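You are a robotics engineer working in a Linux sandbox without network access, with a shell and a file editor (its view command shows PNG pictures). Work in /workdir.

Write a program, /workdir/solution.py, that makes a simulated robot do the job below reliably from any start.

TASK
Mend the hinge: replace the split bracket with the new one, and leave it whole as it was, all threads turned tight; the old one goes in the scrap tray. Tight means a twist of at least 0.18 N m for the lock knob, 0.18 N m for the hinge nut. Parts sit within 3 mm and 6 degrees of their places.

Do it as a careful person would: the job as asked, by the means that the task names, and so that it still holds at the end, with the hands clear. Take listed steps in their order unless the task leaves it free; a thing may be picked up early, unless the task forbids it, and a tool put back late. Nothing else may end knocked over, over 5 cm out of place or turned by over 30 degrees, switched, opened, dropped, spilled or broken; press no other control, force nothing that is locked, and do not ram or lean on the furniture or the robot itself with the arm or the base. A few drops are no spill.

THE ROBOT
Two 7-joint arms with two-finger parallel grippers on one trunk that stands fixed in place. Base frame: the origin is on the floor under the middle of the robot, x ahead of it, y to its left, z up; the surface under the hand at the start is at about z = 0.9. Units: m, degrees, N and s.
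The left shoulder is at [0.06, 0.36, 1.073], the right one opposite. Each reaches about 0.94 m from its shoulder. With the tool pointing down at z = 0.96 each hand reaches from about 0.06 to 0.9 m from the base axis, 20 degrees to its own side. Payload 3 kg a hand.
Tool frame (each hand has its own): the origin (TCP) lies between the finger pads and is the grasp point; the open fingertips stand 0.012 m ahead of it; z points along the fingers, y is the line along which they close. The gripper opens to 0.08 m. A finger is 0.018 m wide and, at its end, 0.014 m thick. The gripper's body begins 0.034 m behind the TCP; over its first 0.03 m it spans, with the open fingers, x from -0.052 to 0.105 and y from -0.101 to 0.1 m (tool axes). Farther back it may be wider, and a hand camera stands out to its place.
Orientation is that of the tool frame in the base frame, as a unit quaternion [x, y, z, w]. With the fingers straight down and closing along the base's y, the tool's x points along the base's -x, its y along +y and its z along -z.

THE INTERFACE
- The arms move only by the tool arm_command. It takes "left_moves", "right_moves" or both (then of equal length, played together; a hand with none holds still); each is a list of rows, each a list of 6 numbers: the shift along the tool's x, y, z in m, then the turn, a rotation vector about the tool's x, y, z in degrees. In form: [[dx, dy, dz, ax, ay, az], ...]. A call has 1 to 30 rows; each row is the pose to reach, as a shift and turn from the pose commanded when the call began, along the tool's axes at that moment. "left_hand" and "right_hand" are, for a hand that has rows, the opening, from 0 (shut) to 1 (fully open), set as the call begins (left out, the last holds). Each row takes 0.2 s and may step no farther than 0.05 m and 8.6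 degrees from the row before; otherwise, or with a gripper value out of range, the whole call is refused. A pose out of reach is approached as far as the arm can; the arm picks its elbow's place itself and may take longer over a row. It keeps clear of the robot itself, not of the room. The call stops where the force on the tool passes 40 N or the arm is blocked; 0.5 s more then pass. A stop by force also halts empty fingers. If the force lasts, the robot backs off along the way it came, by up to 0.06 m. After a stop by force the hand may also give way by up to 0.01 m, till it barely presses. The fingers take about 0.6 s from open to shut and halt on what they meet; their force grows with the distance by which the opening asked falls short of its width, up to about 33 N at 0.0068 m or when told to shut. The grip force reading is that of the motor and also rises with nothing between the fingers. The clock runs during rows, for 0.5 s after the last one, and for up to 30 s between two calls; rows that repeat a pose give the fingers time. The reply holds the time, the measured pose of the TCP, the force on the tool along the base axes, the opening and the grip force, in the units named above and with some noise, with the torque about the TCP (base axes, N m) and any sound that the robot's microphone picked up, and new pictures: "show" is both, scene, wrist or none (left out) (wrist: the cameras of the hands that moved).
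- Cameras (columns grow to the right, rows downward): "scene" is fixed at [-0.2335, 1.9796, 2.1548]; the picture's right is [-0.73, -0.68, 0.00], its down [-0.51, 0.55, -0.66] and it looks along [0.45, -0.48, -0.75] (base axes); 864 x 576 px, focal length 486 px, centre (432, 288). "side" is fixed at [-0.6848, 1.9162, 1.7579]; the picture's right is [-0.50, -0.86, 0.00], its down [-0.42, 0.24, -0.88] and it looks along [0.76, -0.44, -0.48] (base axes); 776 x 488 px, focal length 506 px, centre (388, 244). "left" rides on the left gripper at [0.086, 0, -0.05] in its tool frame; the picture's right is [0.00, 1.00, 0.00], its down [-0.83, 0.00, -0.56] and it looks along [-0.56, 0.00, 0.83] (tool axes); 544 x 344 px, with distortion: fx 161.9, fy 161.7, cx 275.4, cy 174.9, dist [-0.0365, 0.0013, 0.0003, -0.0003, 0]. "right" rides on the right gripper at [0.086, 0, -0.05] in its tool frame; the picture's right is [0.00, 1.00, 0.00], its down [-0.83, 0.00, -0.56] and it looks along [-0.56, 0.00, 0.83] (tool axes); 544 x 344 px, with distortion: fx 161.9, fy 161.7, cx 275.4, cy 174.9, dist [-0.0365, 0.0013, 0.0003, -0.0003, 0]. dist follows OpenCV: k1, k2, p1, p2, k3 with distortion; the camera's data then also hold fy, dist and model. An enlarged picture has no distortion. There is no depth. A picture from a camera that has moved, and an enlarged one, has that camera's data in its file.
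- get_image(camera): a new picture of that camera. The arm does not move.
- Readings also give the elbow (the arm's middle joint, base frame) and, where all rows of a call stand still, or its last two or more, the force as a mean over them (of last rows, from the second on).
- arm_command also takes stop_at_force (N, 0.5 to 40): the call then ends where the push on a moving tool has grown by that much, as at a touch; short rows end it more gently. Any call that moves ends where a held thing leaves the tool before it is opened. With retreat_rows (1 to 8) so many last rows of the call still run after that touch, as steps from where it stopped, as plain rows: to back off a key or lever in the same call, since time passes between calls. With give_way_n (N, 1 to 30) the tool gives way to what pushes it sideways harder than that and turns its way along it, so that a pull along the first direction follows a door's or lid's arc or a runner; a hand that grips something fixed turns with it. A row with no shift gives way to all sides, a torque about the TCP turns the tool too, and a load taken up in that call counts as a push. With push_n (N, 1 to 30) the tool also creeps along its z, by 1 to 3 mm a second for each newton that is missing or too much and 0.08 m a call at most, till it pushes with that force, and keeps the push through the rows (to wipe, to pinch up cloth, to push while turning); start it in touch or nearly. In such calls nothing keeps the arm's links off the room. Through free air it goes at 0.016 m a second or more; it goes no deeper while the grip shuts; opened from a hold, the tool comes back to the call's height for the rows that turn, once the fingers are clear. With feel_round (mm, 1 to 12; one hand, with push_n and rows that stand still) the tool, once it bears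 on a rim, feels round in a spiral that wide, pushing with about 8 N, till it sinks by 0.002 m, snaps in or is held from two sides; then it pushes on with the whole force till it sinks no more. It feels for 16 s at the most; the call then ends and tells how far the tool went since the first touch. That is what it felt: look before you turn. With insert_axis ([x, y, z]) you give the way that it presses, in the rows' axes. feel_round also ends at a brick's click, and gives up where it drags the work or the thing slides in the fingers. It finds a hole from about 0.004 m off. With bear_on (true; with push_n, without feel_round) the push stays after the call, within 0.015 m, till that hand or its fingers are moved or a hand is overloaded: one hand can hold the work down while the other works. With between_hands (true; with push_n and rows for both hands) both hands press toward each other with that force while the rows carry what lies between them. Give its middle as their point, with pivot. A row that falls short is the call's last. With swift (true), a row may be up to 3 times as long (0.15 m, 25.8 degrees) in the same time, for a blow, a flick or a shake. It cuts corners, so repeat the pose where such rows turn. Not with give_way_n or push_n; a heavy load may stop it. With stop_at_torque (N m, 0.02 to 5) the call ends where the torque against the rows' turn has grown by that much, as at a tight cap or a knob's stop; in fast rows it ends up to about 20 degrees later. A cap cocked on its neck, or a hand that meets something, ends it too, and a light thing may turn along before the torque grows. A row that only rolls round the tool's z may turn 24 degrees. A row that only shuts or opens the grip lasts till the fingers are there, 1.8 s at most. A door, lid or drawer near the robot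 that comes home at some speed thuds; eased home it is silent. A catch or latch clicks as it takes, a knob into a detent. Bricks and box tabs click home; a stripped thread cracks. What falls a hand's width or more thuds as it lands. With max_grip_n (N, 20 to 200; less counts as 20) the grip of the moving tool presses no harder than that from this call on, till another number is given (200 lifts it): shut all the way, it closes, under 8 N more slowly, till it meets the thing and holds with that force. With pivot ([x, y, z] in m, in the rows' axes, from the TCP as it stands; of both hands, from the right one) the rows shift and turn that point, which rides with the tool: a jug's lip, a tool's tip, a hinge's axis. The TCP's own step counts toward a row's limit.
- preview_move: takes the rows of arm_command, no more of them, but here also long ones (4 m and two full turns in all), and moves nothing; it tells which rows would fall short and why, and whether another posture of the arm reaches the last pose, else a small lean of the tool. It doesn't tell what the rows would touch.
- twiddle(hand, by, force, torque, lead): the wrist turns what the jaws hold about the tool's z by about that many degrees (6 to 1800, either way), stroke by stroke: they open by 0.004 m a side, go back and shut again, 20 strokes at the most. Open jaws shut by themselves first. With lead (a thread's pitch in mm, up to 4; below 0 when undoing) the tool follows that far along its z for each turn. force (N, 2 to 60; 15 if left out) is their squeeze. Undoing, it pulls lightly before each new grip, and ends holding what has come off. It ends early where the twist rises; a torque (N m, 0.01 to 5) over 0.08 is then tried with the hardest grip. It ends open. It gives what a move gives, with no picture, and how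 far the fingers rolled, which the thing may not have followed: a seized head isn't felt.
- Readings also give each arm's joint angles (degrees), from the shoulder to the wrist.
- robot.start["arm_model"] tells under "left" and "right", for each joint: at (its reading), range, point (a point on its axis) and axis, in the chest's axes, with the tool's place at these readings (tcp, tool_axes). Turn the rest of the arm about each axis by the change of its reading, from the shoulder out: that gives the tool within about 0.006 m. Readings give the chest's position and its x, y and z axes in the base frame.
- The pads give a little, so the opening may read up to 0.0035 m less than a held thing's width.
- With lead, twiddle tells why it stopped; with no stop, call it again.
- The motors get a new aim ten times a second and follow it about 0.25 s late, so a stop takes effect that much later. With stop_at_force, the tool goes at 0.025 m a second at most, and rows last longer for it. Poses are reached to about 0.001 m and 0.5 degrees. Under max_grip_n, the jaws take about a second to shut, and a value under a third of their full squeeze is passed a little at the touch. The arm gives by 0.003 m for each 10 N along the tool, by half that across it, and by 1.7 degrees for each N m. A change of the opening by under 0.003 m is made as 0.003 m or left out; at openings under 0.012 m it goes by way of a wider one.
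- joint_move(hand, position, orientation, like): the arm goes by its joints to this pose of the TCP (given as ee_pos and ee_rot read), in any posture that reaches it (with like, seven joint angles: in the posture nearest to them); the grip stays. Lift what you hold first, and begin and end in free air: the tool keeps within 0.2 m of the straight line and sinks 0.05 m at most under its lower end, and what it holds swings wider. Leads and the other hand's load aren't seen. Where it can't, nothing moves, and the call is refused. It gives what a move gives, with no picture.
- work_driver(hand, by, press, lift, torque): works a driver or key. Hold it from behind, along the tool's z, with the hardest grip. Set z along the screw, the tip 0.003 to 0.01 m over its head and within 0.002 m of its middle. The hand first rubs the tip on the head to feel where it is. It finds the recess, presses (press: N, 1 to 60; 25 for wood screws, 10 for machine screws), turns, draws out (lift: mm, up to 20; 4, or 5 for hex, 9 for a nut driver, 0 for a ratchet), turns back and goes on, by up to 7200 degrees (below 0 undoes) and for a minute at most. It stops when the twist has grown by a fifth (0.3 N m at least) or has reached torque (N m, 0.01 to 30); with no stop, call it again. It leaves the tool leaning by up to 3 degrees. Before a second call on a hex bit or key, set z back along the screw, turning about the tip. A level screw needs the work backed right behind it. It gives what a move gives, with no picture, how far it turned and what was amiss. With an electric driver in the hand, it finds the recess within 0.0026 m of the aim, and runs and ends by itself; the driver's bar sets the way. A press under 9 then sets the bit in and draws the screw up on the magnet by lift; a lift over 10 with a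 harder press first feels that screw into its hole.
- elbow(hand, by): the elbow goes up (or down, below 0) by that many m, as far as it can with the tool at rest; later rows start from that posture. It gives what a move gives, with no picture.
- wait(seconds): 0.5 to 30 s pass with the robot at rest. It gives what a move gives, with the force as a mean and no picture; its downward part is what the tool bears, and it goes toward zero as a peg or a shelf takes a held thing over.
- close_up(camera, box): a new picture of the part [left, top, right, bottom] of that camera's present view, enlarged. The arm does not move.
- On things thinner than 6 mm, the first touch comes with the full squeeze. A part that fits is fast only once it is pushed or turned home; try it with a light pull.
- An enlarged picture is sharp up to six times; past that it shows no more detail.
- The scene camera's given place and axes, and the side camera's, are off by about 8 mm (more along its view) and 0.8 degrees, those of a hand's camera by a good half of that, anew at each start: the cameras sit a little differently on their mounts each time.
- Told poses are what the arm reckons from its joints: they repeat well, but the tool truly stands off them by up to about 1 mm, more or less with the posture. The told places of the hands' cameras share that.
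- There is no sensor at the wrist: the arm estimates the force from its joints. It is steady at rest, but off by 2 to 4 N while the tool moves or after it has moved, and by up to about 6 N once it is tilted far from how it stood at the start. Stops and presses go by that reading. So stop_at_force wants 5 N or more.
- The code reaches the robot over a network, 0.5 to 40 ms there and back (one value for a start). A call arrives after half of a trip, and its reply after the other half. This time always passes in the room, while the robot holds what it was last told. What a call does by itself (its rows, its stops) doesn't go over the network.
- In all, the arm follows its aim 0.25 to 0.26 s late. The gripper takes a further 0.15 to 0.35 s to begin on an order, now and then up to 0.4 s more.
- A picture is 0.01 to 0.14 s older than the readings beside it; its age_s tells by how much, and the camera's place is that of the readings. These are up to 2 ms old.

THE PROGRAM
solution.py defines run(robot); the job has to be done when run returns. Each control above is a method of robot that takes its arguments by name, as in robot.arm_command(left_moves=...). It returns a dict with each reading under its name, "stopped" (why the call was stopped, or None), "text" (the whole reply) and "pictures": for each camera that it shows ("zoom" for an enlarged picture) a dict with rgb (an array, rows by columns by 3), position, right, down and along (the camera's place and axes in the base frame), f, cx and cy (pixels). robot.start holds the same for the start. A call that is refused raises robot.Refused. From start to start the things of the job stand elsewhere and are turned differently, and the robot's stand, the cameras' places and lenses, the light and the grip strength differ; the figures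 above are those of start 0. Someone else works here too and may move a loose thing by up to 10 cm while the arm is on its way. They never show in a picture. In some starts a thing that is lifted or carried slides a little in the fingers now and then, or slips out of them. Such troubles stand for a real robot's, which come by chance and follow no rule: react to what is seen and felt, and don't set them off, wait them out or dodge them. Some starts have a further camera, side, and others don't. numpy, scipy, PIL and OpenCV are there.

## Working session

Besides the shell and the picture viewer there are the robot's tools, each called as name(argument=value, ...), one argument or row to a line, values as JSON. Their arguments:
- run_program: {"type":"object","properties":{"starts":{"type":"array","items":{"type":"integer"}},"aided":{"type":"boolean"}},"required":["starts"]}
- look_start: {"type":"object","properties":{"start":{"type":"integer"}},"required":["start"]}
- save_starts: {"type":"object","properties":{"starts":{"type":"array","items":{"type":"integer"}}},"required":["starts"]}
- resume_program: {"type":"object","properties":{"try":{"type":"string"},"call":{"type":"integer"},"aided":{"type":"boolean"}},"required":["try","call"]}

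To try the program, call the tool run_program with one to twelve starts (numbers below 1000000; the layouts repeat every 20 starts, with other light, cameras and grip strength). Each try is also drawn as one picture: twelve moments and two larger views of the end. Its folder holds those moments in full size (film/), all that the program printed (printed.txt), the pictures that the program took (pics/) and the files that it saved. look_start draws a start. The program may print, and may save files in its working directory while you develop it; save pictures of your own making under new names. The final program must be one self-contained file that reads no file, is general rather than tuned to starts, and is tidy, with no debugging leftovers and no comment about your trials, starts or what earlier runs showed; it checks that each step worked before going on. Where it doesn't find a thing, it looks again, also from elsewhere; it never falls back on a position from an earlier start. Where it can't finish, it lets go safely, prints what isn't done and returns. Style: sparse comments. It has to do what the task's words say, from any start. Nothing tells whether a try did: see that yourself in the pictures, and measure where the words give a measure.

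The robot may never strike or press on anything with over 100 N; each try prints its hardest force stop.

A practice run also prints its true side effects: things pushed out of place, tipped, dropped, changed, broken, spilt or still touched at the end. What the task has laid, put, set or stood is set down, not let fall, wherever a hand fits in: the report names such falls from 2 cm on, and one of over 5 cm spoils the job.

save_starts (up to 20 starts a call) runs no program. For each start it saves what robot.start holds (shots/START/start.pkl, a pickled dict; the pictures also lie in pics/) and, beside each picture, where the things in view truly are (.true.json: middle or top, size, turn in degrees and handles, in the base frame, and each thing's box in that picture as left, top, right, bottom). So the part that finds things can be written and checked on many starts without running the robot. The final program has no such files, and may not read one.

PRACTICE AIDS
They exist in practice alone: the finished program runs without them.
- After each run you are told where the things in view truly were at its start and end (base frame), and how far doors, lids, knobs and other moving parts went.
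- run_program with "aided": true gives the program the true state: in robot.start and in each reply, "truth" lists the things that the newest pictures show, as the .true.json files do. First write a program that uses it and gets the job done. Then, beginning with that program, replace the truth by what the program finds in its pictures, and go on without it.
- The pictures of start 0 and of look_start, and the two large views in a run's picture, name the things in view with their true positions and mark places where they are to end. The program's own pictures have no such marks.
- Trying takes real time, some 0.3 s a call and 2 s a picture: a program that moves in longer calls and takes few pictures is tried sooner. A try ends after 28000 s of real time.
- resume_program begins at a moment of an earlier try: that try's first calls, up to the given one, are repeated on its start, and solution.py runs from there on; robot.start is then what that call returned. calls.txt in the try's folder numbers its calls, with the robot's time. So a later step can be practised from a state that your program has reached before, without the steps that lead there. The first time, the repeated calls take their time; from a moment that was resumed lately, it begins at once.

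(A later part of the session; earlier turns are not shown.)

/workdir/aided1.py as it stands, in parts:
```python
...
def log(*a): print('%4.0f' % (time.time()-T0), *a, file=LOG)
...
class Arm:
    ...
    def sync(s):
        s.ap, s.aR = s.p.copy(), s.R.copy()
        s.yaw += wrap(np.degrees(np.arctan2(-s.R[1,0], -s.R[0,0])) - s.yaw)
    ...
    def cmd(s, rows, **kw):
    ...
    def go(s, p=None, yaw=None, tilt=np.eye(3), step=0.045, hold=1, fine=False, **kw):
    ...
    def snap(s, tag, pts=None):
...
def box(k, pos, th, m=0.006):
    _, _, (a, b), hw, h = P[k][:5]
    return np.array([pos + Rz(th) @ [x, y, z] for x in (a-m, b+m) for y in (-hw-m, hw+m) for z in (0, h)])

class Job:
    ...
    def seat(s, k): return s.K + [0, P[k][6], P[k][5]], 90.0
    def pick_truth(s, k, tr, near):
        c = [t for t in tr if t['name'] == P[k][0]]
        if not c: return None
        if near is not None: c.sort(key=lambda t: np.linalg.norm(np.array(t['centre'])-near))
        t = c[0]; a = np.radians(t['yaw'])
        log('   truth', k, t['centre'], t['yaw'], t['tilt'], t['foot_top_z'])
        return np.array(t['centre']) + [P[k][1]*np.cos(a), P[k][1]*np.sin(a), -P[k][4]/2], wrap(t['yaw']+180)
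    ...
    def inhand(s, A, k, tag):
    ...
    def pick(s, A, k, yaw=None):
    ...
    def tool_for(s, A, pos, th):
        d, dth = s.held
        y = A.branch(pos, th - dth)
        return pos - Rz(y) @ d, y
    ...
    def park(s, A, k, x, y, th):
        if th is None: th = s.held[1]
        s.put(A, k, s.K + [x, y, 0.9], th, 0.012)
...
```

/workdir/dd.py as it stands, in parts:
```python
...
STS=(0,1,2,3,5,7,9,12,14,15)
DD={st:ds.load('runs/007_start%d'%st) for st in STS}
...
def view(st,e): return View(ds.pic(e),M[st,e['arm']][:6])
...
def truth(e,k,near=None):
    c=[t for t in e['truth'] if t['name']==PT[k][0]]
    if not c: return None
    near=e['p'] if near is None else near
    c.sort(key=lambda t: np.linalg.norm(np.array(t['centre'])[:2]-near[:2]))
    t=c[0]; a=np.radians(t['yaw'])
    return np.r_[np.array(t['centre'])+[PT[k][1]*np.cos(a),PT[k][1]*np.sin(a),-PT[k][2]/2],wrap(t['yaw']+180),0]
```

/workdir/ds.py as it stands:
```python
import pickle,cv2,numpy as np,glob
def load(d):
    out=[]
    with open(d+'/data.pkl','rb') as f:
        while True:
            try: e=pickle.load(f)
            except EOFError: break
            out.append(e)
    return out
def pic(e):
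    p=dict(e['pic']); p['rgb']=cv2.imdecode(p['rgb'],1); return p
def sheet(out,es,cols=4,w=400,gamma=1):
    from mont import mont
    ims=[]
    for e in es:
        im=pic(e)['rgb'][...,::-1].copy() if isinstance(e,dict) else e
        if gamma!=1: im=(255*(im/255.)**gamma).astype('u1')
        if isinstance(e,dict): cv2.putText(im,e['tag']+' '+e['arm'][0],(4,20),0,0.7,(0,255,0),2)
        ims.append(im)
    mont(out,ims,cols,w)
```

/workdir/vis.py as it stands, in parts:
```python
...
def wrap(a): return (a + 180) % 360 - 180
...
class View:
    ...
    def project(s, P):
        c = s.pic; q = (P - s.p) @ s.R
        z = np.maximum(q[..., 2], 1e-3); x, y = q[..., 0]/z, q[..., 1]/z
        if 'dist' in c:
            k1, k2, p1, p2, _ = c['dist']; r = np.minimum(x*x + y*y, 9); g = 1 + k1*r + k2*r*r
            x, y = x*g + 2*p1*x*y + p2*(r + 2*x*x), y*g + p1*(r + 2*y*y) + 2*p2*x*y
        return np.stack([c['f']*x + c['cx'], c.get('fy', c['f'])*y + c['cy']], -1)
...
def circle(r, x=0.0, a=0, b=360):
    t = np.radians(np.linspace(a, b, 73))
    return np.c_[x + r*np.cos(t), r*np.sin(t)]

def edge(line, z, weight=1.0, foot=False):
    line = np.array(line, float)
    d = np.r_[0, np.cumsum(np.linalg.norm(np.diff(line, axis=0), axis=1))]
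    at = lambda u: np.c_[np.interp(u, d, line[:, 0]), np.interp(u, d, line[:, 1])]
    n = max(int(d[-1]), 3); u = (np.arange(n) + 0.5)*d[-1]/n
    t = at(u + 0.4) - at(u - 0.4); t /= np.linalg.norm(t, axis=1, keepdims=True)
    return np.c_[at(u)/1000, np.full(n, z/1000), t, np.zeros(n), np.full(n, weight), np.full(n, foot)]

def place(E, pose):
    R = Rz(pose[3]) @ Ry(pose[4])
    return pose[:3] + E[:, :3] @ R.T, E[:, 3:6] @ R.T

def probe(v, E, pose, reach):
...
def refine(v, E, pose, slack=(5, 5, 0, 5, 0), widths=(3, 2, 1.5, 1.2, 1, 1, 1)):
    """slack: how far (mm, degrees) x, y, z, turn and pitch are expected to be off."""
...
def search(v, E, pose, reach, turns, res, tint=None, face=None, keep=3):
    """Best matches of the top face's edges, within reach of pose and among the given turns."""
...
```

View /workdir/v/a.png

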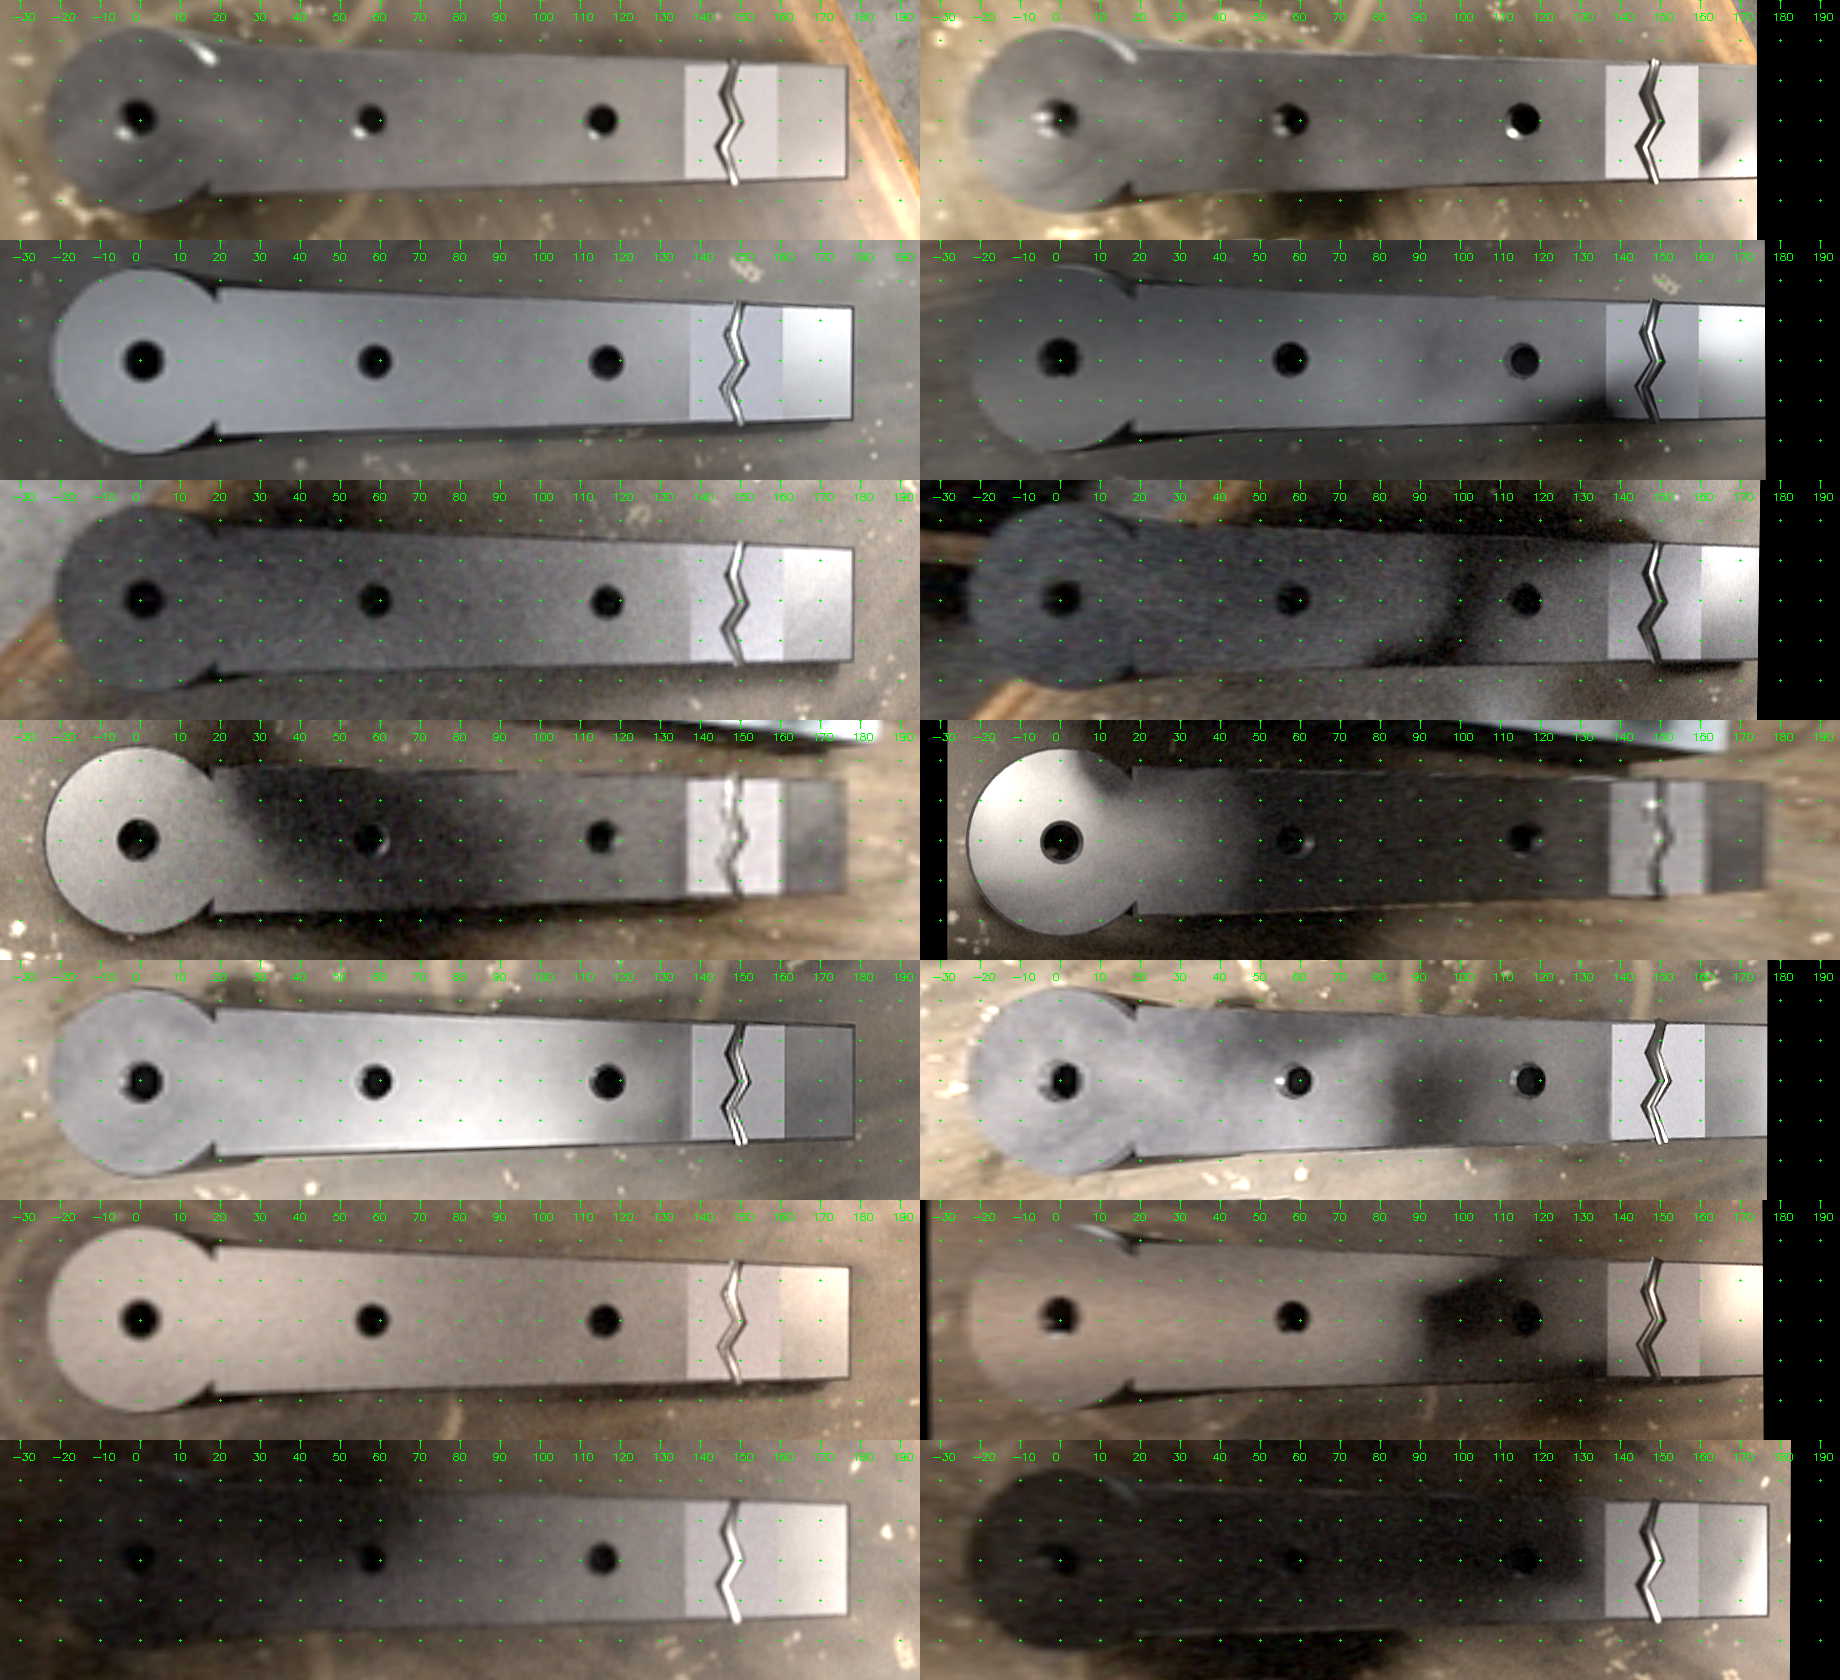

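View /workdir/v/b.png

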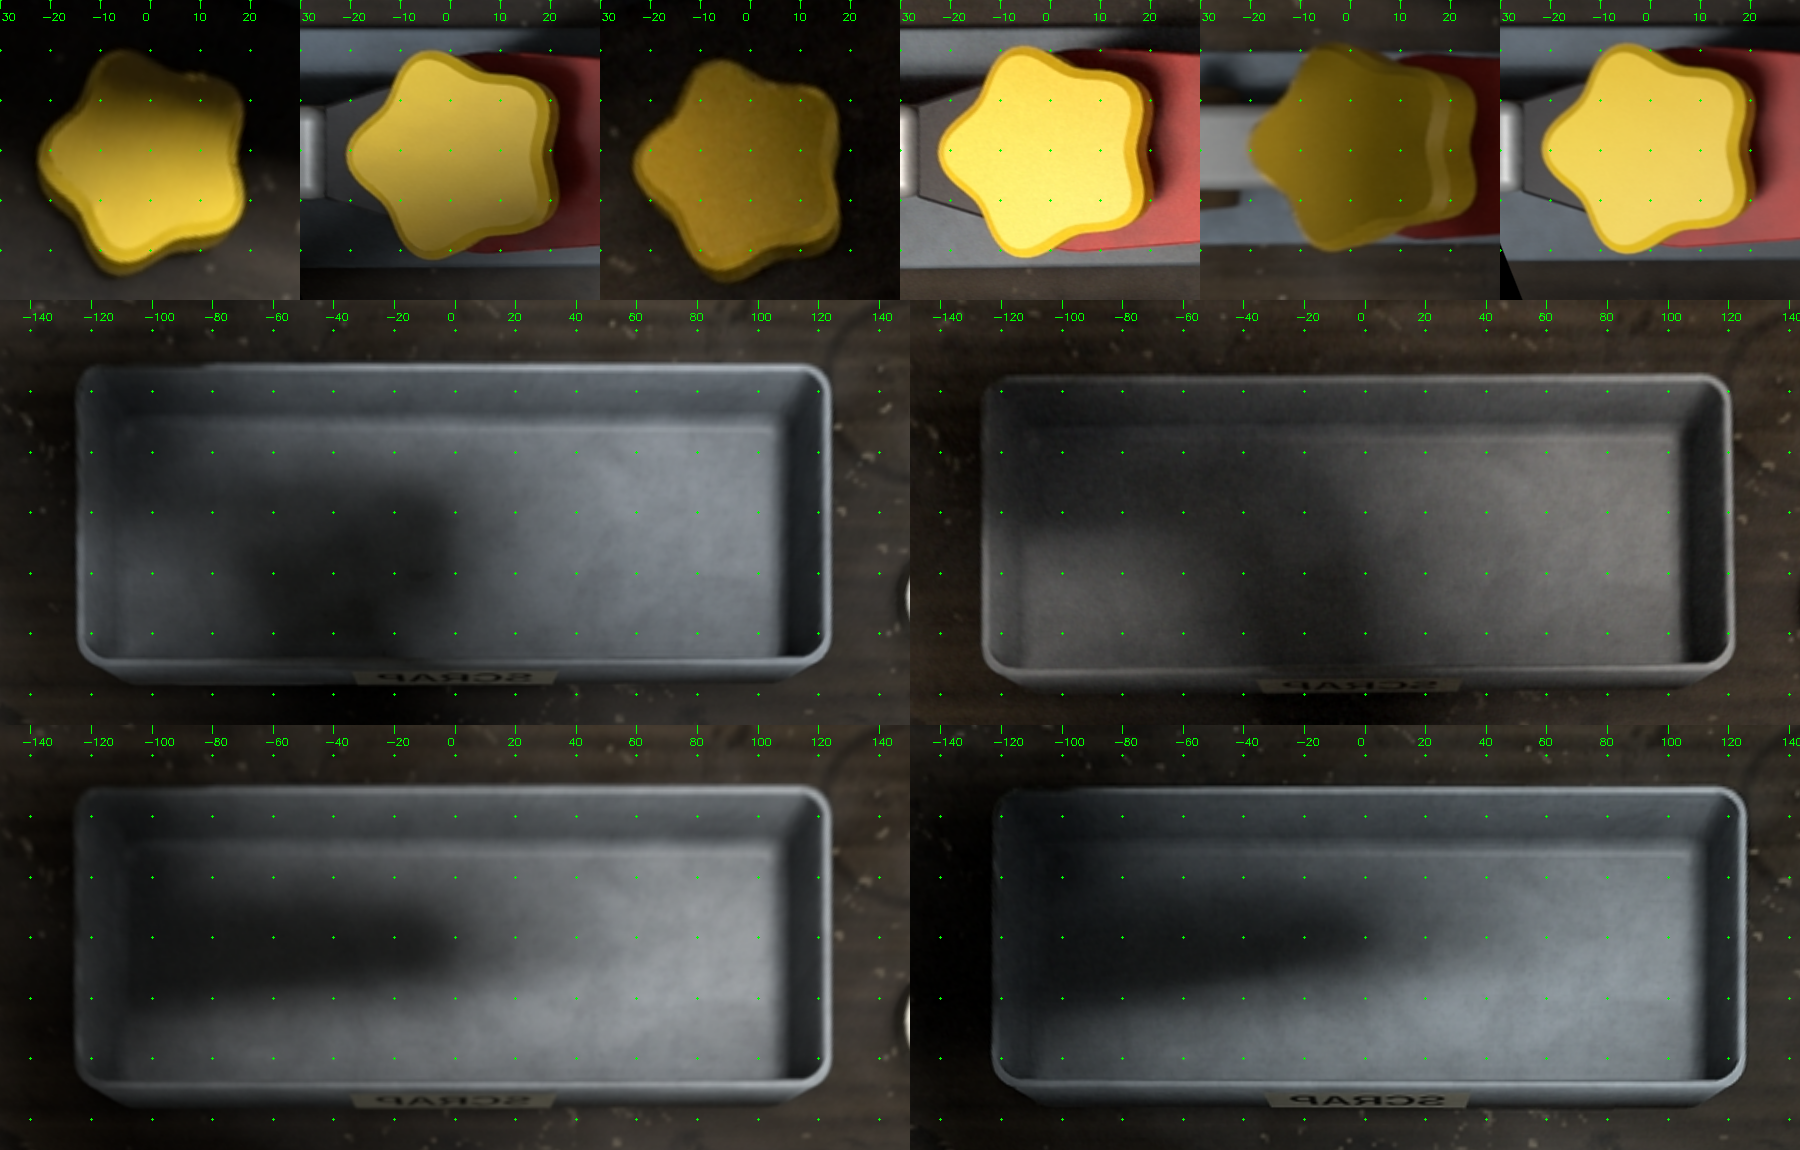

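```bash
cd /workdir; cat >> vis.py <<'E'

def hull(*lines):
    h = cv2.convexHull(np.vstack(lines).astype('f4'))[:, 0]
    return np.vstack([h, h[:1]])

def slab(x0, x1, half, r):
    return hull(*[circle(r) + [x, y] for x in (x0 + r, x1 - r) for y in (r - half, half - r)])

def star(r):
    t = np.linspace(0, 2*np.pi, 121)
    return (r - 2.5*np.cos(5*t))[:, None]*np.c_[np.cos(t), np.sin(t)]

def holes(z, *hs): return [edge(circle(r, x), z, 3) for x, r in hs]
CHEEK = hull(circle(23), circle(15, 116))
BRACKET = np.vstack([circle(23.6, 0, 42, 318), [[18, -18.6], [177.6, -14.3], [177.6, 14.3], [18, 18.6]]])
HEAD = np.vstack([[[-41, -11.2]], circle(23, 0, -108, 108), [[-41, 11.2]]])
EDGES = {k: np.vstack(e) for k, e in dict(
    nut=[edge(circle(12.6), 16), *holes(16, (0, 3.25))],
    knob=[edge(star(19.5), 21), edge(star(17.7), 23, 0.5)],
    cheek=[edge(CHEEK, 8), edge(CHEEK, 0, 0.5, True), *holes(8, (0, 4.7), (58, 3.7), (116, 3.7))],
    spacer=[edge(slab(-43, 43, 13, 5), 21.3), edge(slab(-43, 43, 13, 5), 0.7, 0.5, True), *holes(22, (-29, 4), (29, 4))],
    handle=[edge(HEAD, 17), edge(slab(-170, -41, 11, 2), 18), *holes(17, (0, 5))],
    ring=[edge(circle(22), 8), edge(circle(22), 0, 0.5, True), *holes(8, (0, 4.9))],
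    old=[edge(BRACKET, 28), *holes(28, (0, 5), (58, 4.1), (116, 4.1))],
    new=[edge(BRACKET, 28), *holes(28, (0, 5), (58, 4.1), (116, 4.1)), *[edge([[x, -14], [x, 14]], 28, 2) for x in (137, 160)]],
    tray=[edge(slab(-123.5, 123.5, 48.5, 8), 30)]).items()}
EDGES['nutA'] = EDGES['nutB'] = EDGES['nut']
E
cat > ev.py <<'E'
from dd import *
import sys,collections
np.set_printoptions(precision=1,suppress=True,linewidth=200)
ROUND=('nutA','nutB','ring')
R=collections.defaultdict(list); OFF=collections.defaultdict(list)
for st in STS:
    for i,e in enumerate(DD[st]):
        w=e['tag'].split()
        if len(w)!=2 or w[0] not in ('look','pre','after') or w[1] not in EDGES: continue
        k=w[1]; t=truth(e,k)
        if t is None or np.linalg.norm(t[:2]-e['p'][:2])>.12: continue
        v=view(st,e); E=EDGES[k]
        c=search(v,E,t,.008,[0] if k in ROUND else (-6,-3,0,3,6) if k=='knob' else (-2,-1,0,1,2),.0005)
        p,q=max((refine(v,E,c[0],(3,3,0,0 if k in ROUND else 3,0)) for c in c[:2]),key=lambda r:r[1])
        R[k,w[0]].append((*((p[:2]-t[:2])*1000),wrap(p[3]-t[3]),q,st,i))
        uv,n,d,ee,ww=probe(v,E,p,3)
        P,T=place(E,p); N=np.cross(T,[0,0,1]); sc=((v.project(P+N*1e-3)-uv)*n).sum(1)
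        kk=np.maximum(ee,0)**2*np.exp(-.5*(d/2)**2); m=kk.sum(1)*(ww>0)*(np.abs(sc)>1.5)
        OFF[k.rstrip('AB')].append(((kk*d).sum(1)/(kk.sum(1)+1e-6)/sc*m,m,ee.max(1)*(ww>0),ww>0))
for k in sorted(R):
    a=np.array(R[k]); print(k,len(a),'mean',a[:,:3].mean(0),'sd',a[:,:3].std(0),'max',np.abs(a[:,:3]).max(0),'score %.2f min %.2f'%(a[:,3].mean(),a[:,3].min()),a[np.abs(a[:,:2]).max(1)>2][:,4:].astype(int).tolist())
import matplotlib
E
sed -i '$d' ev.py; cat >> ev.py <<'E'
im=np.zeros((1300,1900,3),'u1'); org=dict(nut=(1700,150),knob=(1400,170),cheek=(200,170),spacer=(1600,450),handle=(1100,480),ring=(1650,750),old=(200,800),new=(200,1120))
for k,L in OFF.items():
    A=np.array(L,float).sum(0); off=A[0]/(A[1]+1e-6); q=A[2]/(A[3]+1e-6); E=EDGES[k]; N=np.cross(E[:,3:6],[0,0,1])
    for j in range(len(E)):
        if E[j,7]: continue
        a=E[j,:2]*6000+org[k]; b=a+N[j,:2]*off[j]*40
        cv2.line(im,tuple(a.astype(int).tolist()),tuple(b.astype(int).tolist()),(0,int(255*np.clip(q[j],0,1)),int(255*(1-np.clip(q[j],0,1)))),1); cv2.circle(im,tuple(a.astype(int).tolist()),1,(255,255,255))
cv2.line(im,(20,20),(60,20),(255,255,255),2)
cv2.imwrite('v/a.png',im)
E
time python3 ev.py
```

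```text
('cheek', 'after') 11 mean [-0.   0.3 -0.1] sd [0.7 0.7 0.2] max [1.8 1.3 0.5] score 0.97 min 0.88 []
('cheek', 'look') 11 mean [ 0.  -0.1  0.1] sd [1.  0.6 0.2] max [2.3 1.3 0.5] score 0.94 min 0.90 [[5, 31]]
('cheek', 'pre') 11 mean [ 0.1 -0.3 -0. ] sd [0.8 0.8 0.2] max [2.  1.9 0.4] score 0.91 min 0.88 [[5, 32]]
('handle', 'after') 10 mean [ 0.  -0.5 -0. ] sd [0.7 2.  0.3] max [1.3 5.5 0.7] score 0.89 min 0.78 [[15, 94]]
('handle', 'look') 11 mean [ 0.9 -0.2 -0.2] sd [0.8 1.6 0.3] max [2.4 4.6 1. ] score 0.85 min 0.79 [[15, 45]]
('handle', 'pre') 11 mean [ 0.1  0.1 -0. ] sd [1.  1.8 0.4] max [2.2 4.7 1.1] score 0.80 min 0.73 [[3, 46], [14, 46], [15, 46]]
('knob', 'after') 11 mean [ 0.9 -0.1 -0.2] sd [1.1 0.8 0.5] max [2.8 1.6 1.1] score 0.77 min 0.53 [[2, 28]]
('knob', 'look') 11 mean [ 0.1 -0.1 -0. ] sd [0.9 0.7 0.6] max [1.7 2.1 1. ] score 0.87 min 0.76 [[15, 101]]
('knob', 'pre') 11 mean [ 0.1 -0.1 -0.1] sd [0.6 0.8 0.3] max [1.2 1.7 0.8] score 0.84 min 0.70 []
('new', 'after') 5 mean [ 0.2  0.1 -0.1] sd [0.6 0.5 0.2] max [1.2 0.8 0.3] score 0.71 min 0.68 []
('new', 'look') 8 mean [-0.   0.4  0.2] sd [0.3 0.6 0.2] max [0.5 1.  0.6] score 0.91 min 0.79 []
('new', 'pre') 8 mean [-0.1  0.   0. ] sd [0.9 0.6 0.5] max [1.4 0.9 0.8] score 0.87 min 0.77 []
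('nutA', 'after') 11 mean [0.4 0.2 0. ] sd [0.9 0.4 0. ] max [2.2 0.9 0. ] score 0.89 min 0.78 [[15, 23]]
('nutA', 'look') 12 mean [-0. -0.  0.] sd [0.6 0.5 0. ] max [1.4 1.  0. ] score 0.98 min 0.80 []
('nutA', 'pre') 12 mean [-0. -0.  0.] sd [0.7 0.5 0. ] max [1.5 1.  0. ] score 0.89 min 0.81 []
('nutB', 'after') 11 mean [0.2 0.1 0. ] sd [0.7 0.7 0. ] max [1.6 1.3 0. ] score 0.89 min 0.80 []
('nutB', 'look') 12 mean [0.1 0.1 0. ] sd [0.5 0.6 0. ] max [0.9 1.2 0. ] score 0.96 min 0.81 []
('nutB', 'pre') 12 mean [-0.1  0.1  0. ] sd [0.7 0.7 0. ] max [1.5 1.3 0. ] score 0.89 min 0.82 []
('old', 'after') 8 mean [0.3 0.2 0.1] sd [1.  0.5 0.4] max [1.8 1.  0.9] score 0.81 min 0.73 []
('old', 'look') 8 mean [ 0.7 -0.5 -0.2] sd [0.5 0.9 0.2] max [1.4 2.3 0.7] score 0.78 min 0.72 [[15, 63]]
('old', 'pre') 8 mean [ 0.2  0.1 -0.1] sd [0.7 0.5 0.3] max [1.3 0.8 0.9] score 0.72 min 0.67 []
('ring', 'after') 10 mean [-0.1  0.1  0. ] sd [0.8 0.7 0. ] max [1.5 1.2 0. ] score 0.80 min 0.54 []
('ring', 'look') 13 mean [0.1 0.1 0. ] sd [0.9 1.1 0. ] max [2.6 2.5 0. ] score 0.88 min 0.72 [[15, 53], [15, 83]]
('ring', 'pre') 13 mean [0.2 0.6 0. ] sd [1.1 0.7 0. ] max [2.1 1.9 0. ] score 0.69 min 0.57 [[1, 84]]
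('spacer', 'after') 13 mean [-0.1 -0.  -0.1] sd [0.7 0.8 0.4] max [1.3 2.3 0.7] score 0.87 min 0.63 [[15, 82]]
('spacer', 'look') 14 mean [-0.3 -0.5  0.2] sd [0.8 0.9 0.4] max [2.1 2.  1. ] score 0.89 min 0.82 [[5, 39], [7, 39]]
('spacer', 'pre') 14 mean [-0.   0.1 -0.2] sd [0.7 0.6 0.4] max [1.8 1.2 0.8] score 0.82 min 0.71 []
real	0m13.681s
user	0m12.924s
sys	0m1.016s
```

View /workdir/v/a.png

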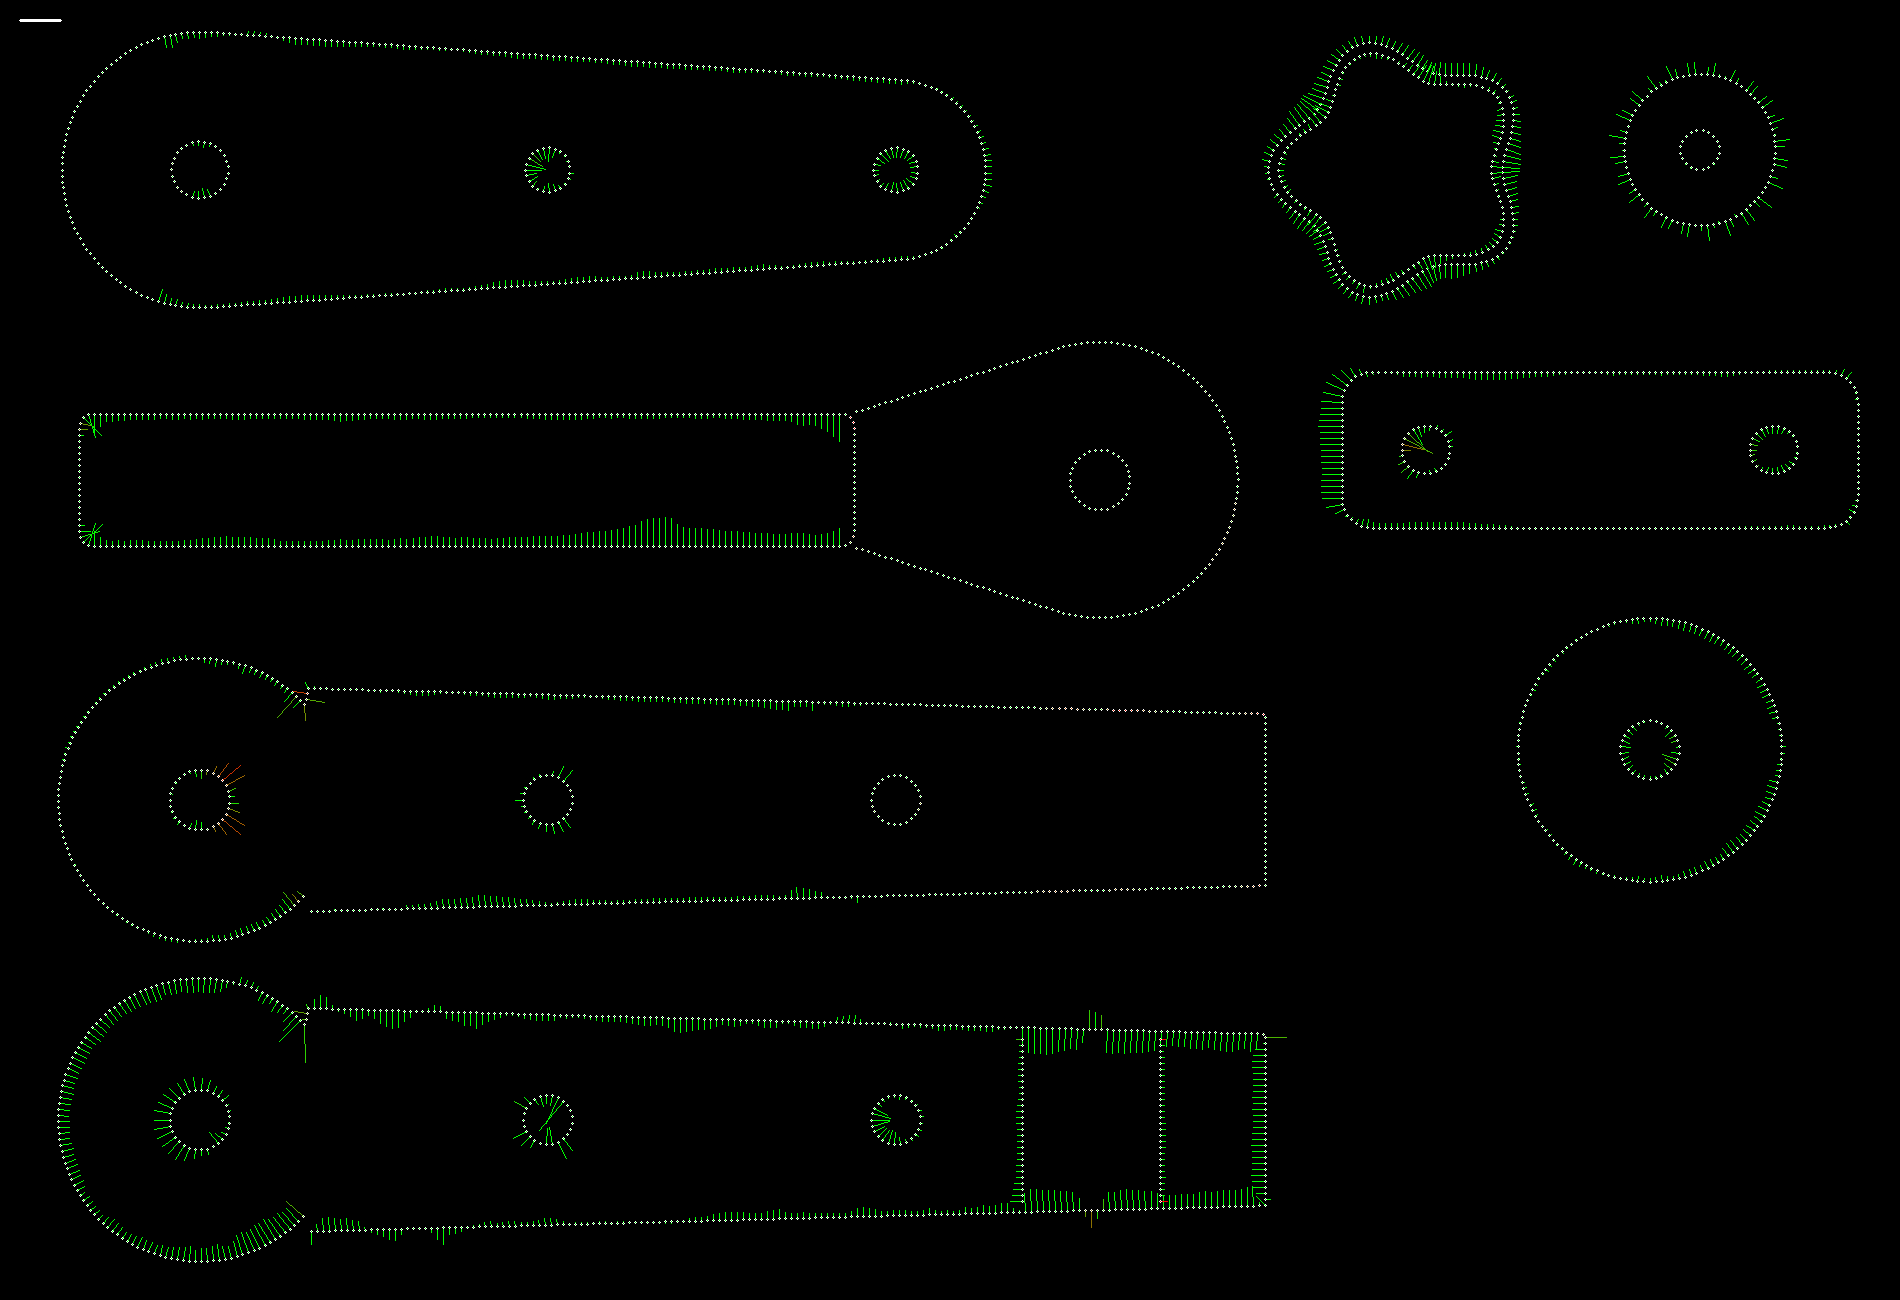

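```bash
cd /workdir; sed -i 's/(r - 2.5\*np.cos/(r - 2.3*np.cos/; s/star(19.5)/star(19.8)/; s/star(17.7)/star(18)/; s/circle(12.6), 16), \*holes/circle(12.7), 16), *holes/; s/(58, 3.7), (116, 3.7)/(58, 3.5), (116, 3.5)/; s/circle(23.6, 0, 42, 318), \[\[18, -18.6\], \[177.6, -14.3\], \[177.6, 14.3\], \[18, 18.6\]\]/circle(23.4, 0, 46, 314), [[18, -18.5], [177.4, -14], [177.4, 14], [18, 18.5]]/; s/slab(-170, -41, 11, 2)/slab(-170, -41, 10.8, 4)/' vis.py
grep -n "look cheek\|at cheek\|open knob" runs/007_start9/log.txt | cut -c1-80; awk 'NR>=1' runs/007_start9/calls.txt | awk '{print}' | sed -n '205,235p' | cut -c1-110
cp aided1.py solution.py; cat >> solution.py <<'E'

def trial(s, A, k, over):
    import itertools
    pos, th = s.seat(k)
    s.inhand(A, k, 'x')
    g, y = s.tool_for(A, pos, th)
    g[:2] = s.g0[:2]
    top = g + [0, 0, 0.986 - pos[2] + 0.004 - (0.003 if k == 'handle' else 0)]
    for meth in ('plain', 'give', 'feel'):
        for off in ((1.3, 0), (0, -1.3), (-2, 0), (0, 2.6)):
            if meth == 'feel' and (k == 'handle' or abs(sum(off)) < 2): continue
            p = top + np.r_[off, 0]/1000
            A.go(p, y, fine=True); p0 = A.p.copy(); t0 = A.last['time_s']
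            if meth == 'plain': A.go(p - [0, 0, 0.016], y, stop_at_force=8 if k == 'handle' else 20)
            elif meth == 'give': A.go(p - [0, 0, 0.016], y, stop_at_force=8 if k == 'handle' else 20, give_way_n=2, step=0.004)
            else:
                A.go(p - [0, 0, 0.016], y, stop_at_force=6)
                A.cmd([[0]*6]*5, push_n=10, feel_round=4); log(A.last['text'][-400:])
            A.sync()
            log('TRIAL', k, meth, off, 'moved', ((A.p-p0)*1000).round(1), 'yaw %.1f' % (A.yaw-y), 'F', A.last[A.n+'_force'], 'w', A.w, 'dt %.1f' % (A.last['time_s']-t0), (A.last['stopped'] or '')[:60])
            A.go(np.r_[A.p[:2], top[2]], A.yaw, stop_at_force=20); A.go(top, y, fine=True)
            tr = A.snap('trial ' + k, box(k, pos + [0, 0, 0.99-pos[2]], th)); s.pick_truth(k, tr, A.p)

def run(robot):
    s = Job.__new__(Job); s.r = robot; s.L = L = Arm(robot, 'left'); s.R = R = Arm(robot, 'right'); s.cur = R
    s.K = np.array([0.455, 0.06, 0]); s.pose = {k: s.seat(k) for k in P}
    for A, k, pk in ((L, 'cheek', (-0.145, -0.01, 90)), (L, 'spacer', (0.095, 0.17, 0)), (L, 'handle', (-0.15, -0.07, 90)), (R, 'ring', (-0.085, -0.165, 0)), (R, 'old', None)):
        s.pick(A, k); s.g0 = A.p.copy()
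        trial(s, A, k, 0)
        if pk: s.park(A, k, *pk)
E
```

```text
74: 824 r open knob t 269.8 p [0.3704, -0.0248, 0.9235] yaw -0.1 F [-0.7, 0.9, -
78: 851 l at cheek t 286.9 p [0.4551, 0.1081, 0.9835] yaw -90.0 F [0.4, -1.6, 2.
228:1391 l at cheek t 532.5 p [0.3115, 0.0985, 0.9126] yaw -90.0 F [0.9, 1.1, 1.
205 315.1 s arm_command
206 316.5 s arm_command
207 317.2 s arm_command
208 318.1 s arm_command
209 319.0 s arm_command
210 319.0 s close_up
211 319.9 s arm_command
212 320.6 s arm_command
213 321.6 s arm_command
214 322.5 s arm_command
215 323.7 s arm_command
216 324.6 s arm_command
217 325.7 s arm_command
218 325.7 s close_up
219 327.1 s arm_command
220 328.8 s arm_command
221 330.5 s arm_command
222 333.8 s arm_command
223 333.8 s close_up
224 335.1 s arm_command
225 335.8 s arm_command
226 336.7 s arm_command
227 337.6 s arm_command
228 337.6 s close_up
229 339.6 s arm_command
230 340.7 s arm_command
231 340.7 s close_up
232 342.9 s arm_command
233 342.9 s close_up
234 343.6 s arm_command
235 345.0 s arm_command
```

```bash
cd /workdir; awk '$2>268 && $2<276' runs/007_start9/calls.txt
```

```text
155 268.7 s arm_command
156 269.8 s arm_command
157 270.9 s arm_command
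158 270.9 s close_up
159 272.2 s arm_command
160 274.3 s arm_command
161 274.3 s close_up
162 274.4 s get_image
163 275.1 s arm_command
```

resume_program(
  try="007_start9",
  call=160,
  aided=true,
)

```text
start 9: the program crashed; ended at 791 s after 528 calls; force stops 0; side effects: hinge ring is still touched; picture: runs/008_start9/film.png
truly, at the start (base frame, m): bracket middle [0.382, 0.547, 0.914], turned -75.0 degrees; friction ring middle [0.455, 0.06, 0.952], turned -90.0 degrees; spacer block middle [0.455, 0.147, 0.959], turned -90.0 degrees; handle arm middle [0.455, -0.013, 0.963], turned -90.0 degrees; hinge cheek middle [0.455, 0.114, 0.974], turned -90.0 degrees; lock knob middle [0.455, 0.059, 0.99], turned -90.0 degrees; hinge nut middle [0.455, 0.118, 0.986], turned -90.0 degrees; hinge nut middle [0.455, 0.176, 0.986], turned -90.0 degrees; split bracket middle [0.455, 0.137, 0.934], turned -90.0 degrees; hinge scrap top [0.39, -0.29, 0.904], turned -90.0 degrees; cracked cart bracket middle [0.63, 0.351, 0.919], turned -82.0 degrees; black filler strip middle [0.65, -0.03, 0.907], turned 0.0 degrees; black filler strip middle [0.65, -0.052, 0.907], turned 3.0 degrees; black filler strip middle [0.65, -0.074, 0.907], turned 6.0 degrees; black filler strip middle [0.65, -0.096, 0.907], turned 9.0 degrees; pale plywood board middle [0.65, -0.063, 0.903], turned -90.0 degrees
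truly, at the end (base frame, m): bracket middle [0.382, 0.547, 0.914], turned -75.0 degrees; friction ring middle [0.37, -0.104, 0.916], turned 180.0 degrees; spacer block middle [0.549, 0.229, 0.911], turned -180.0 degrees; handle arm middle [0.303, -0.084, 0.91], turned -89.0 degrees; hinge cheek middle [0.31, 0.103, 0.904], turned -90.0 degrees; lock knob middle [0.37, -0.026, 0.911], turned -107.0 degrees; hinge nut middle [0.37, 0.12, 0.908], turned -13.0 degrees; hinge nut middle [0.369, 0.18, 0.908], turned -19.0 degrees; split bracket middle [0.455, 0.137, 0.934], turned -90.0 degrees; hinge scrap top [0.39, -0.29, 0.904], turned -90.0 degrees; scrap tray middle [0.39, -0.29, 0.915], turned -90.0 degrees; hinge stand middle [0.455, 0.115, 0.943], turned -90.0 degrees; sanding block middle [0.62, -0.2, 0.915], turned -10.0 degrees; black filler strip middle [0.65, -0.096, 0.907], turned 9.0 degrees; black filler strip middle [0.65, -0.074, 0.907], turned 6.0 degrees; pale plywood board middle [0.65, -0.063, 0.903], turned -90.0 degrees
truly, parts that move: vice jaw slides from 0 (shut) to 80 (open) mm: 0 at the start, 0 to 0 on the way, 0 at the end
Traceback (most recent call last):
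  File "solution.py", line 321, in run
    if pk: s.park(A, k, *pk)
           ~~~~~~^^^^^^^^^^^
  File "solution.py", line 261, in park
    s.put(A, k, s.K + [x, y, 0.9], th, 0.012)
    ~~~~~^^^^^^^^^^^^^^^^^^^^^^^^^^^^^^^^^^^^
  File "solution.py", line 200, in put
    s.inhand(A, k, 'stuck'); raise RuntimeError('stuck ' + k)
                             ^^^^^^^^^^^^^^^^^^^^^^^^^^^^^^^^
RuntimeError: stuck ring
```

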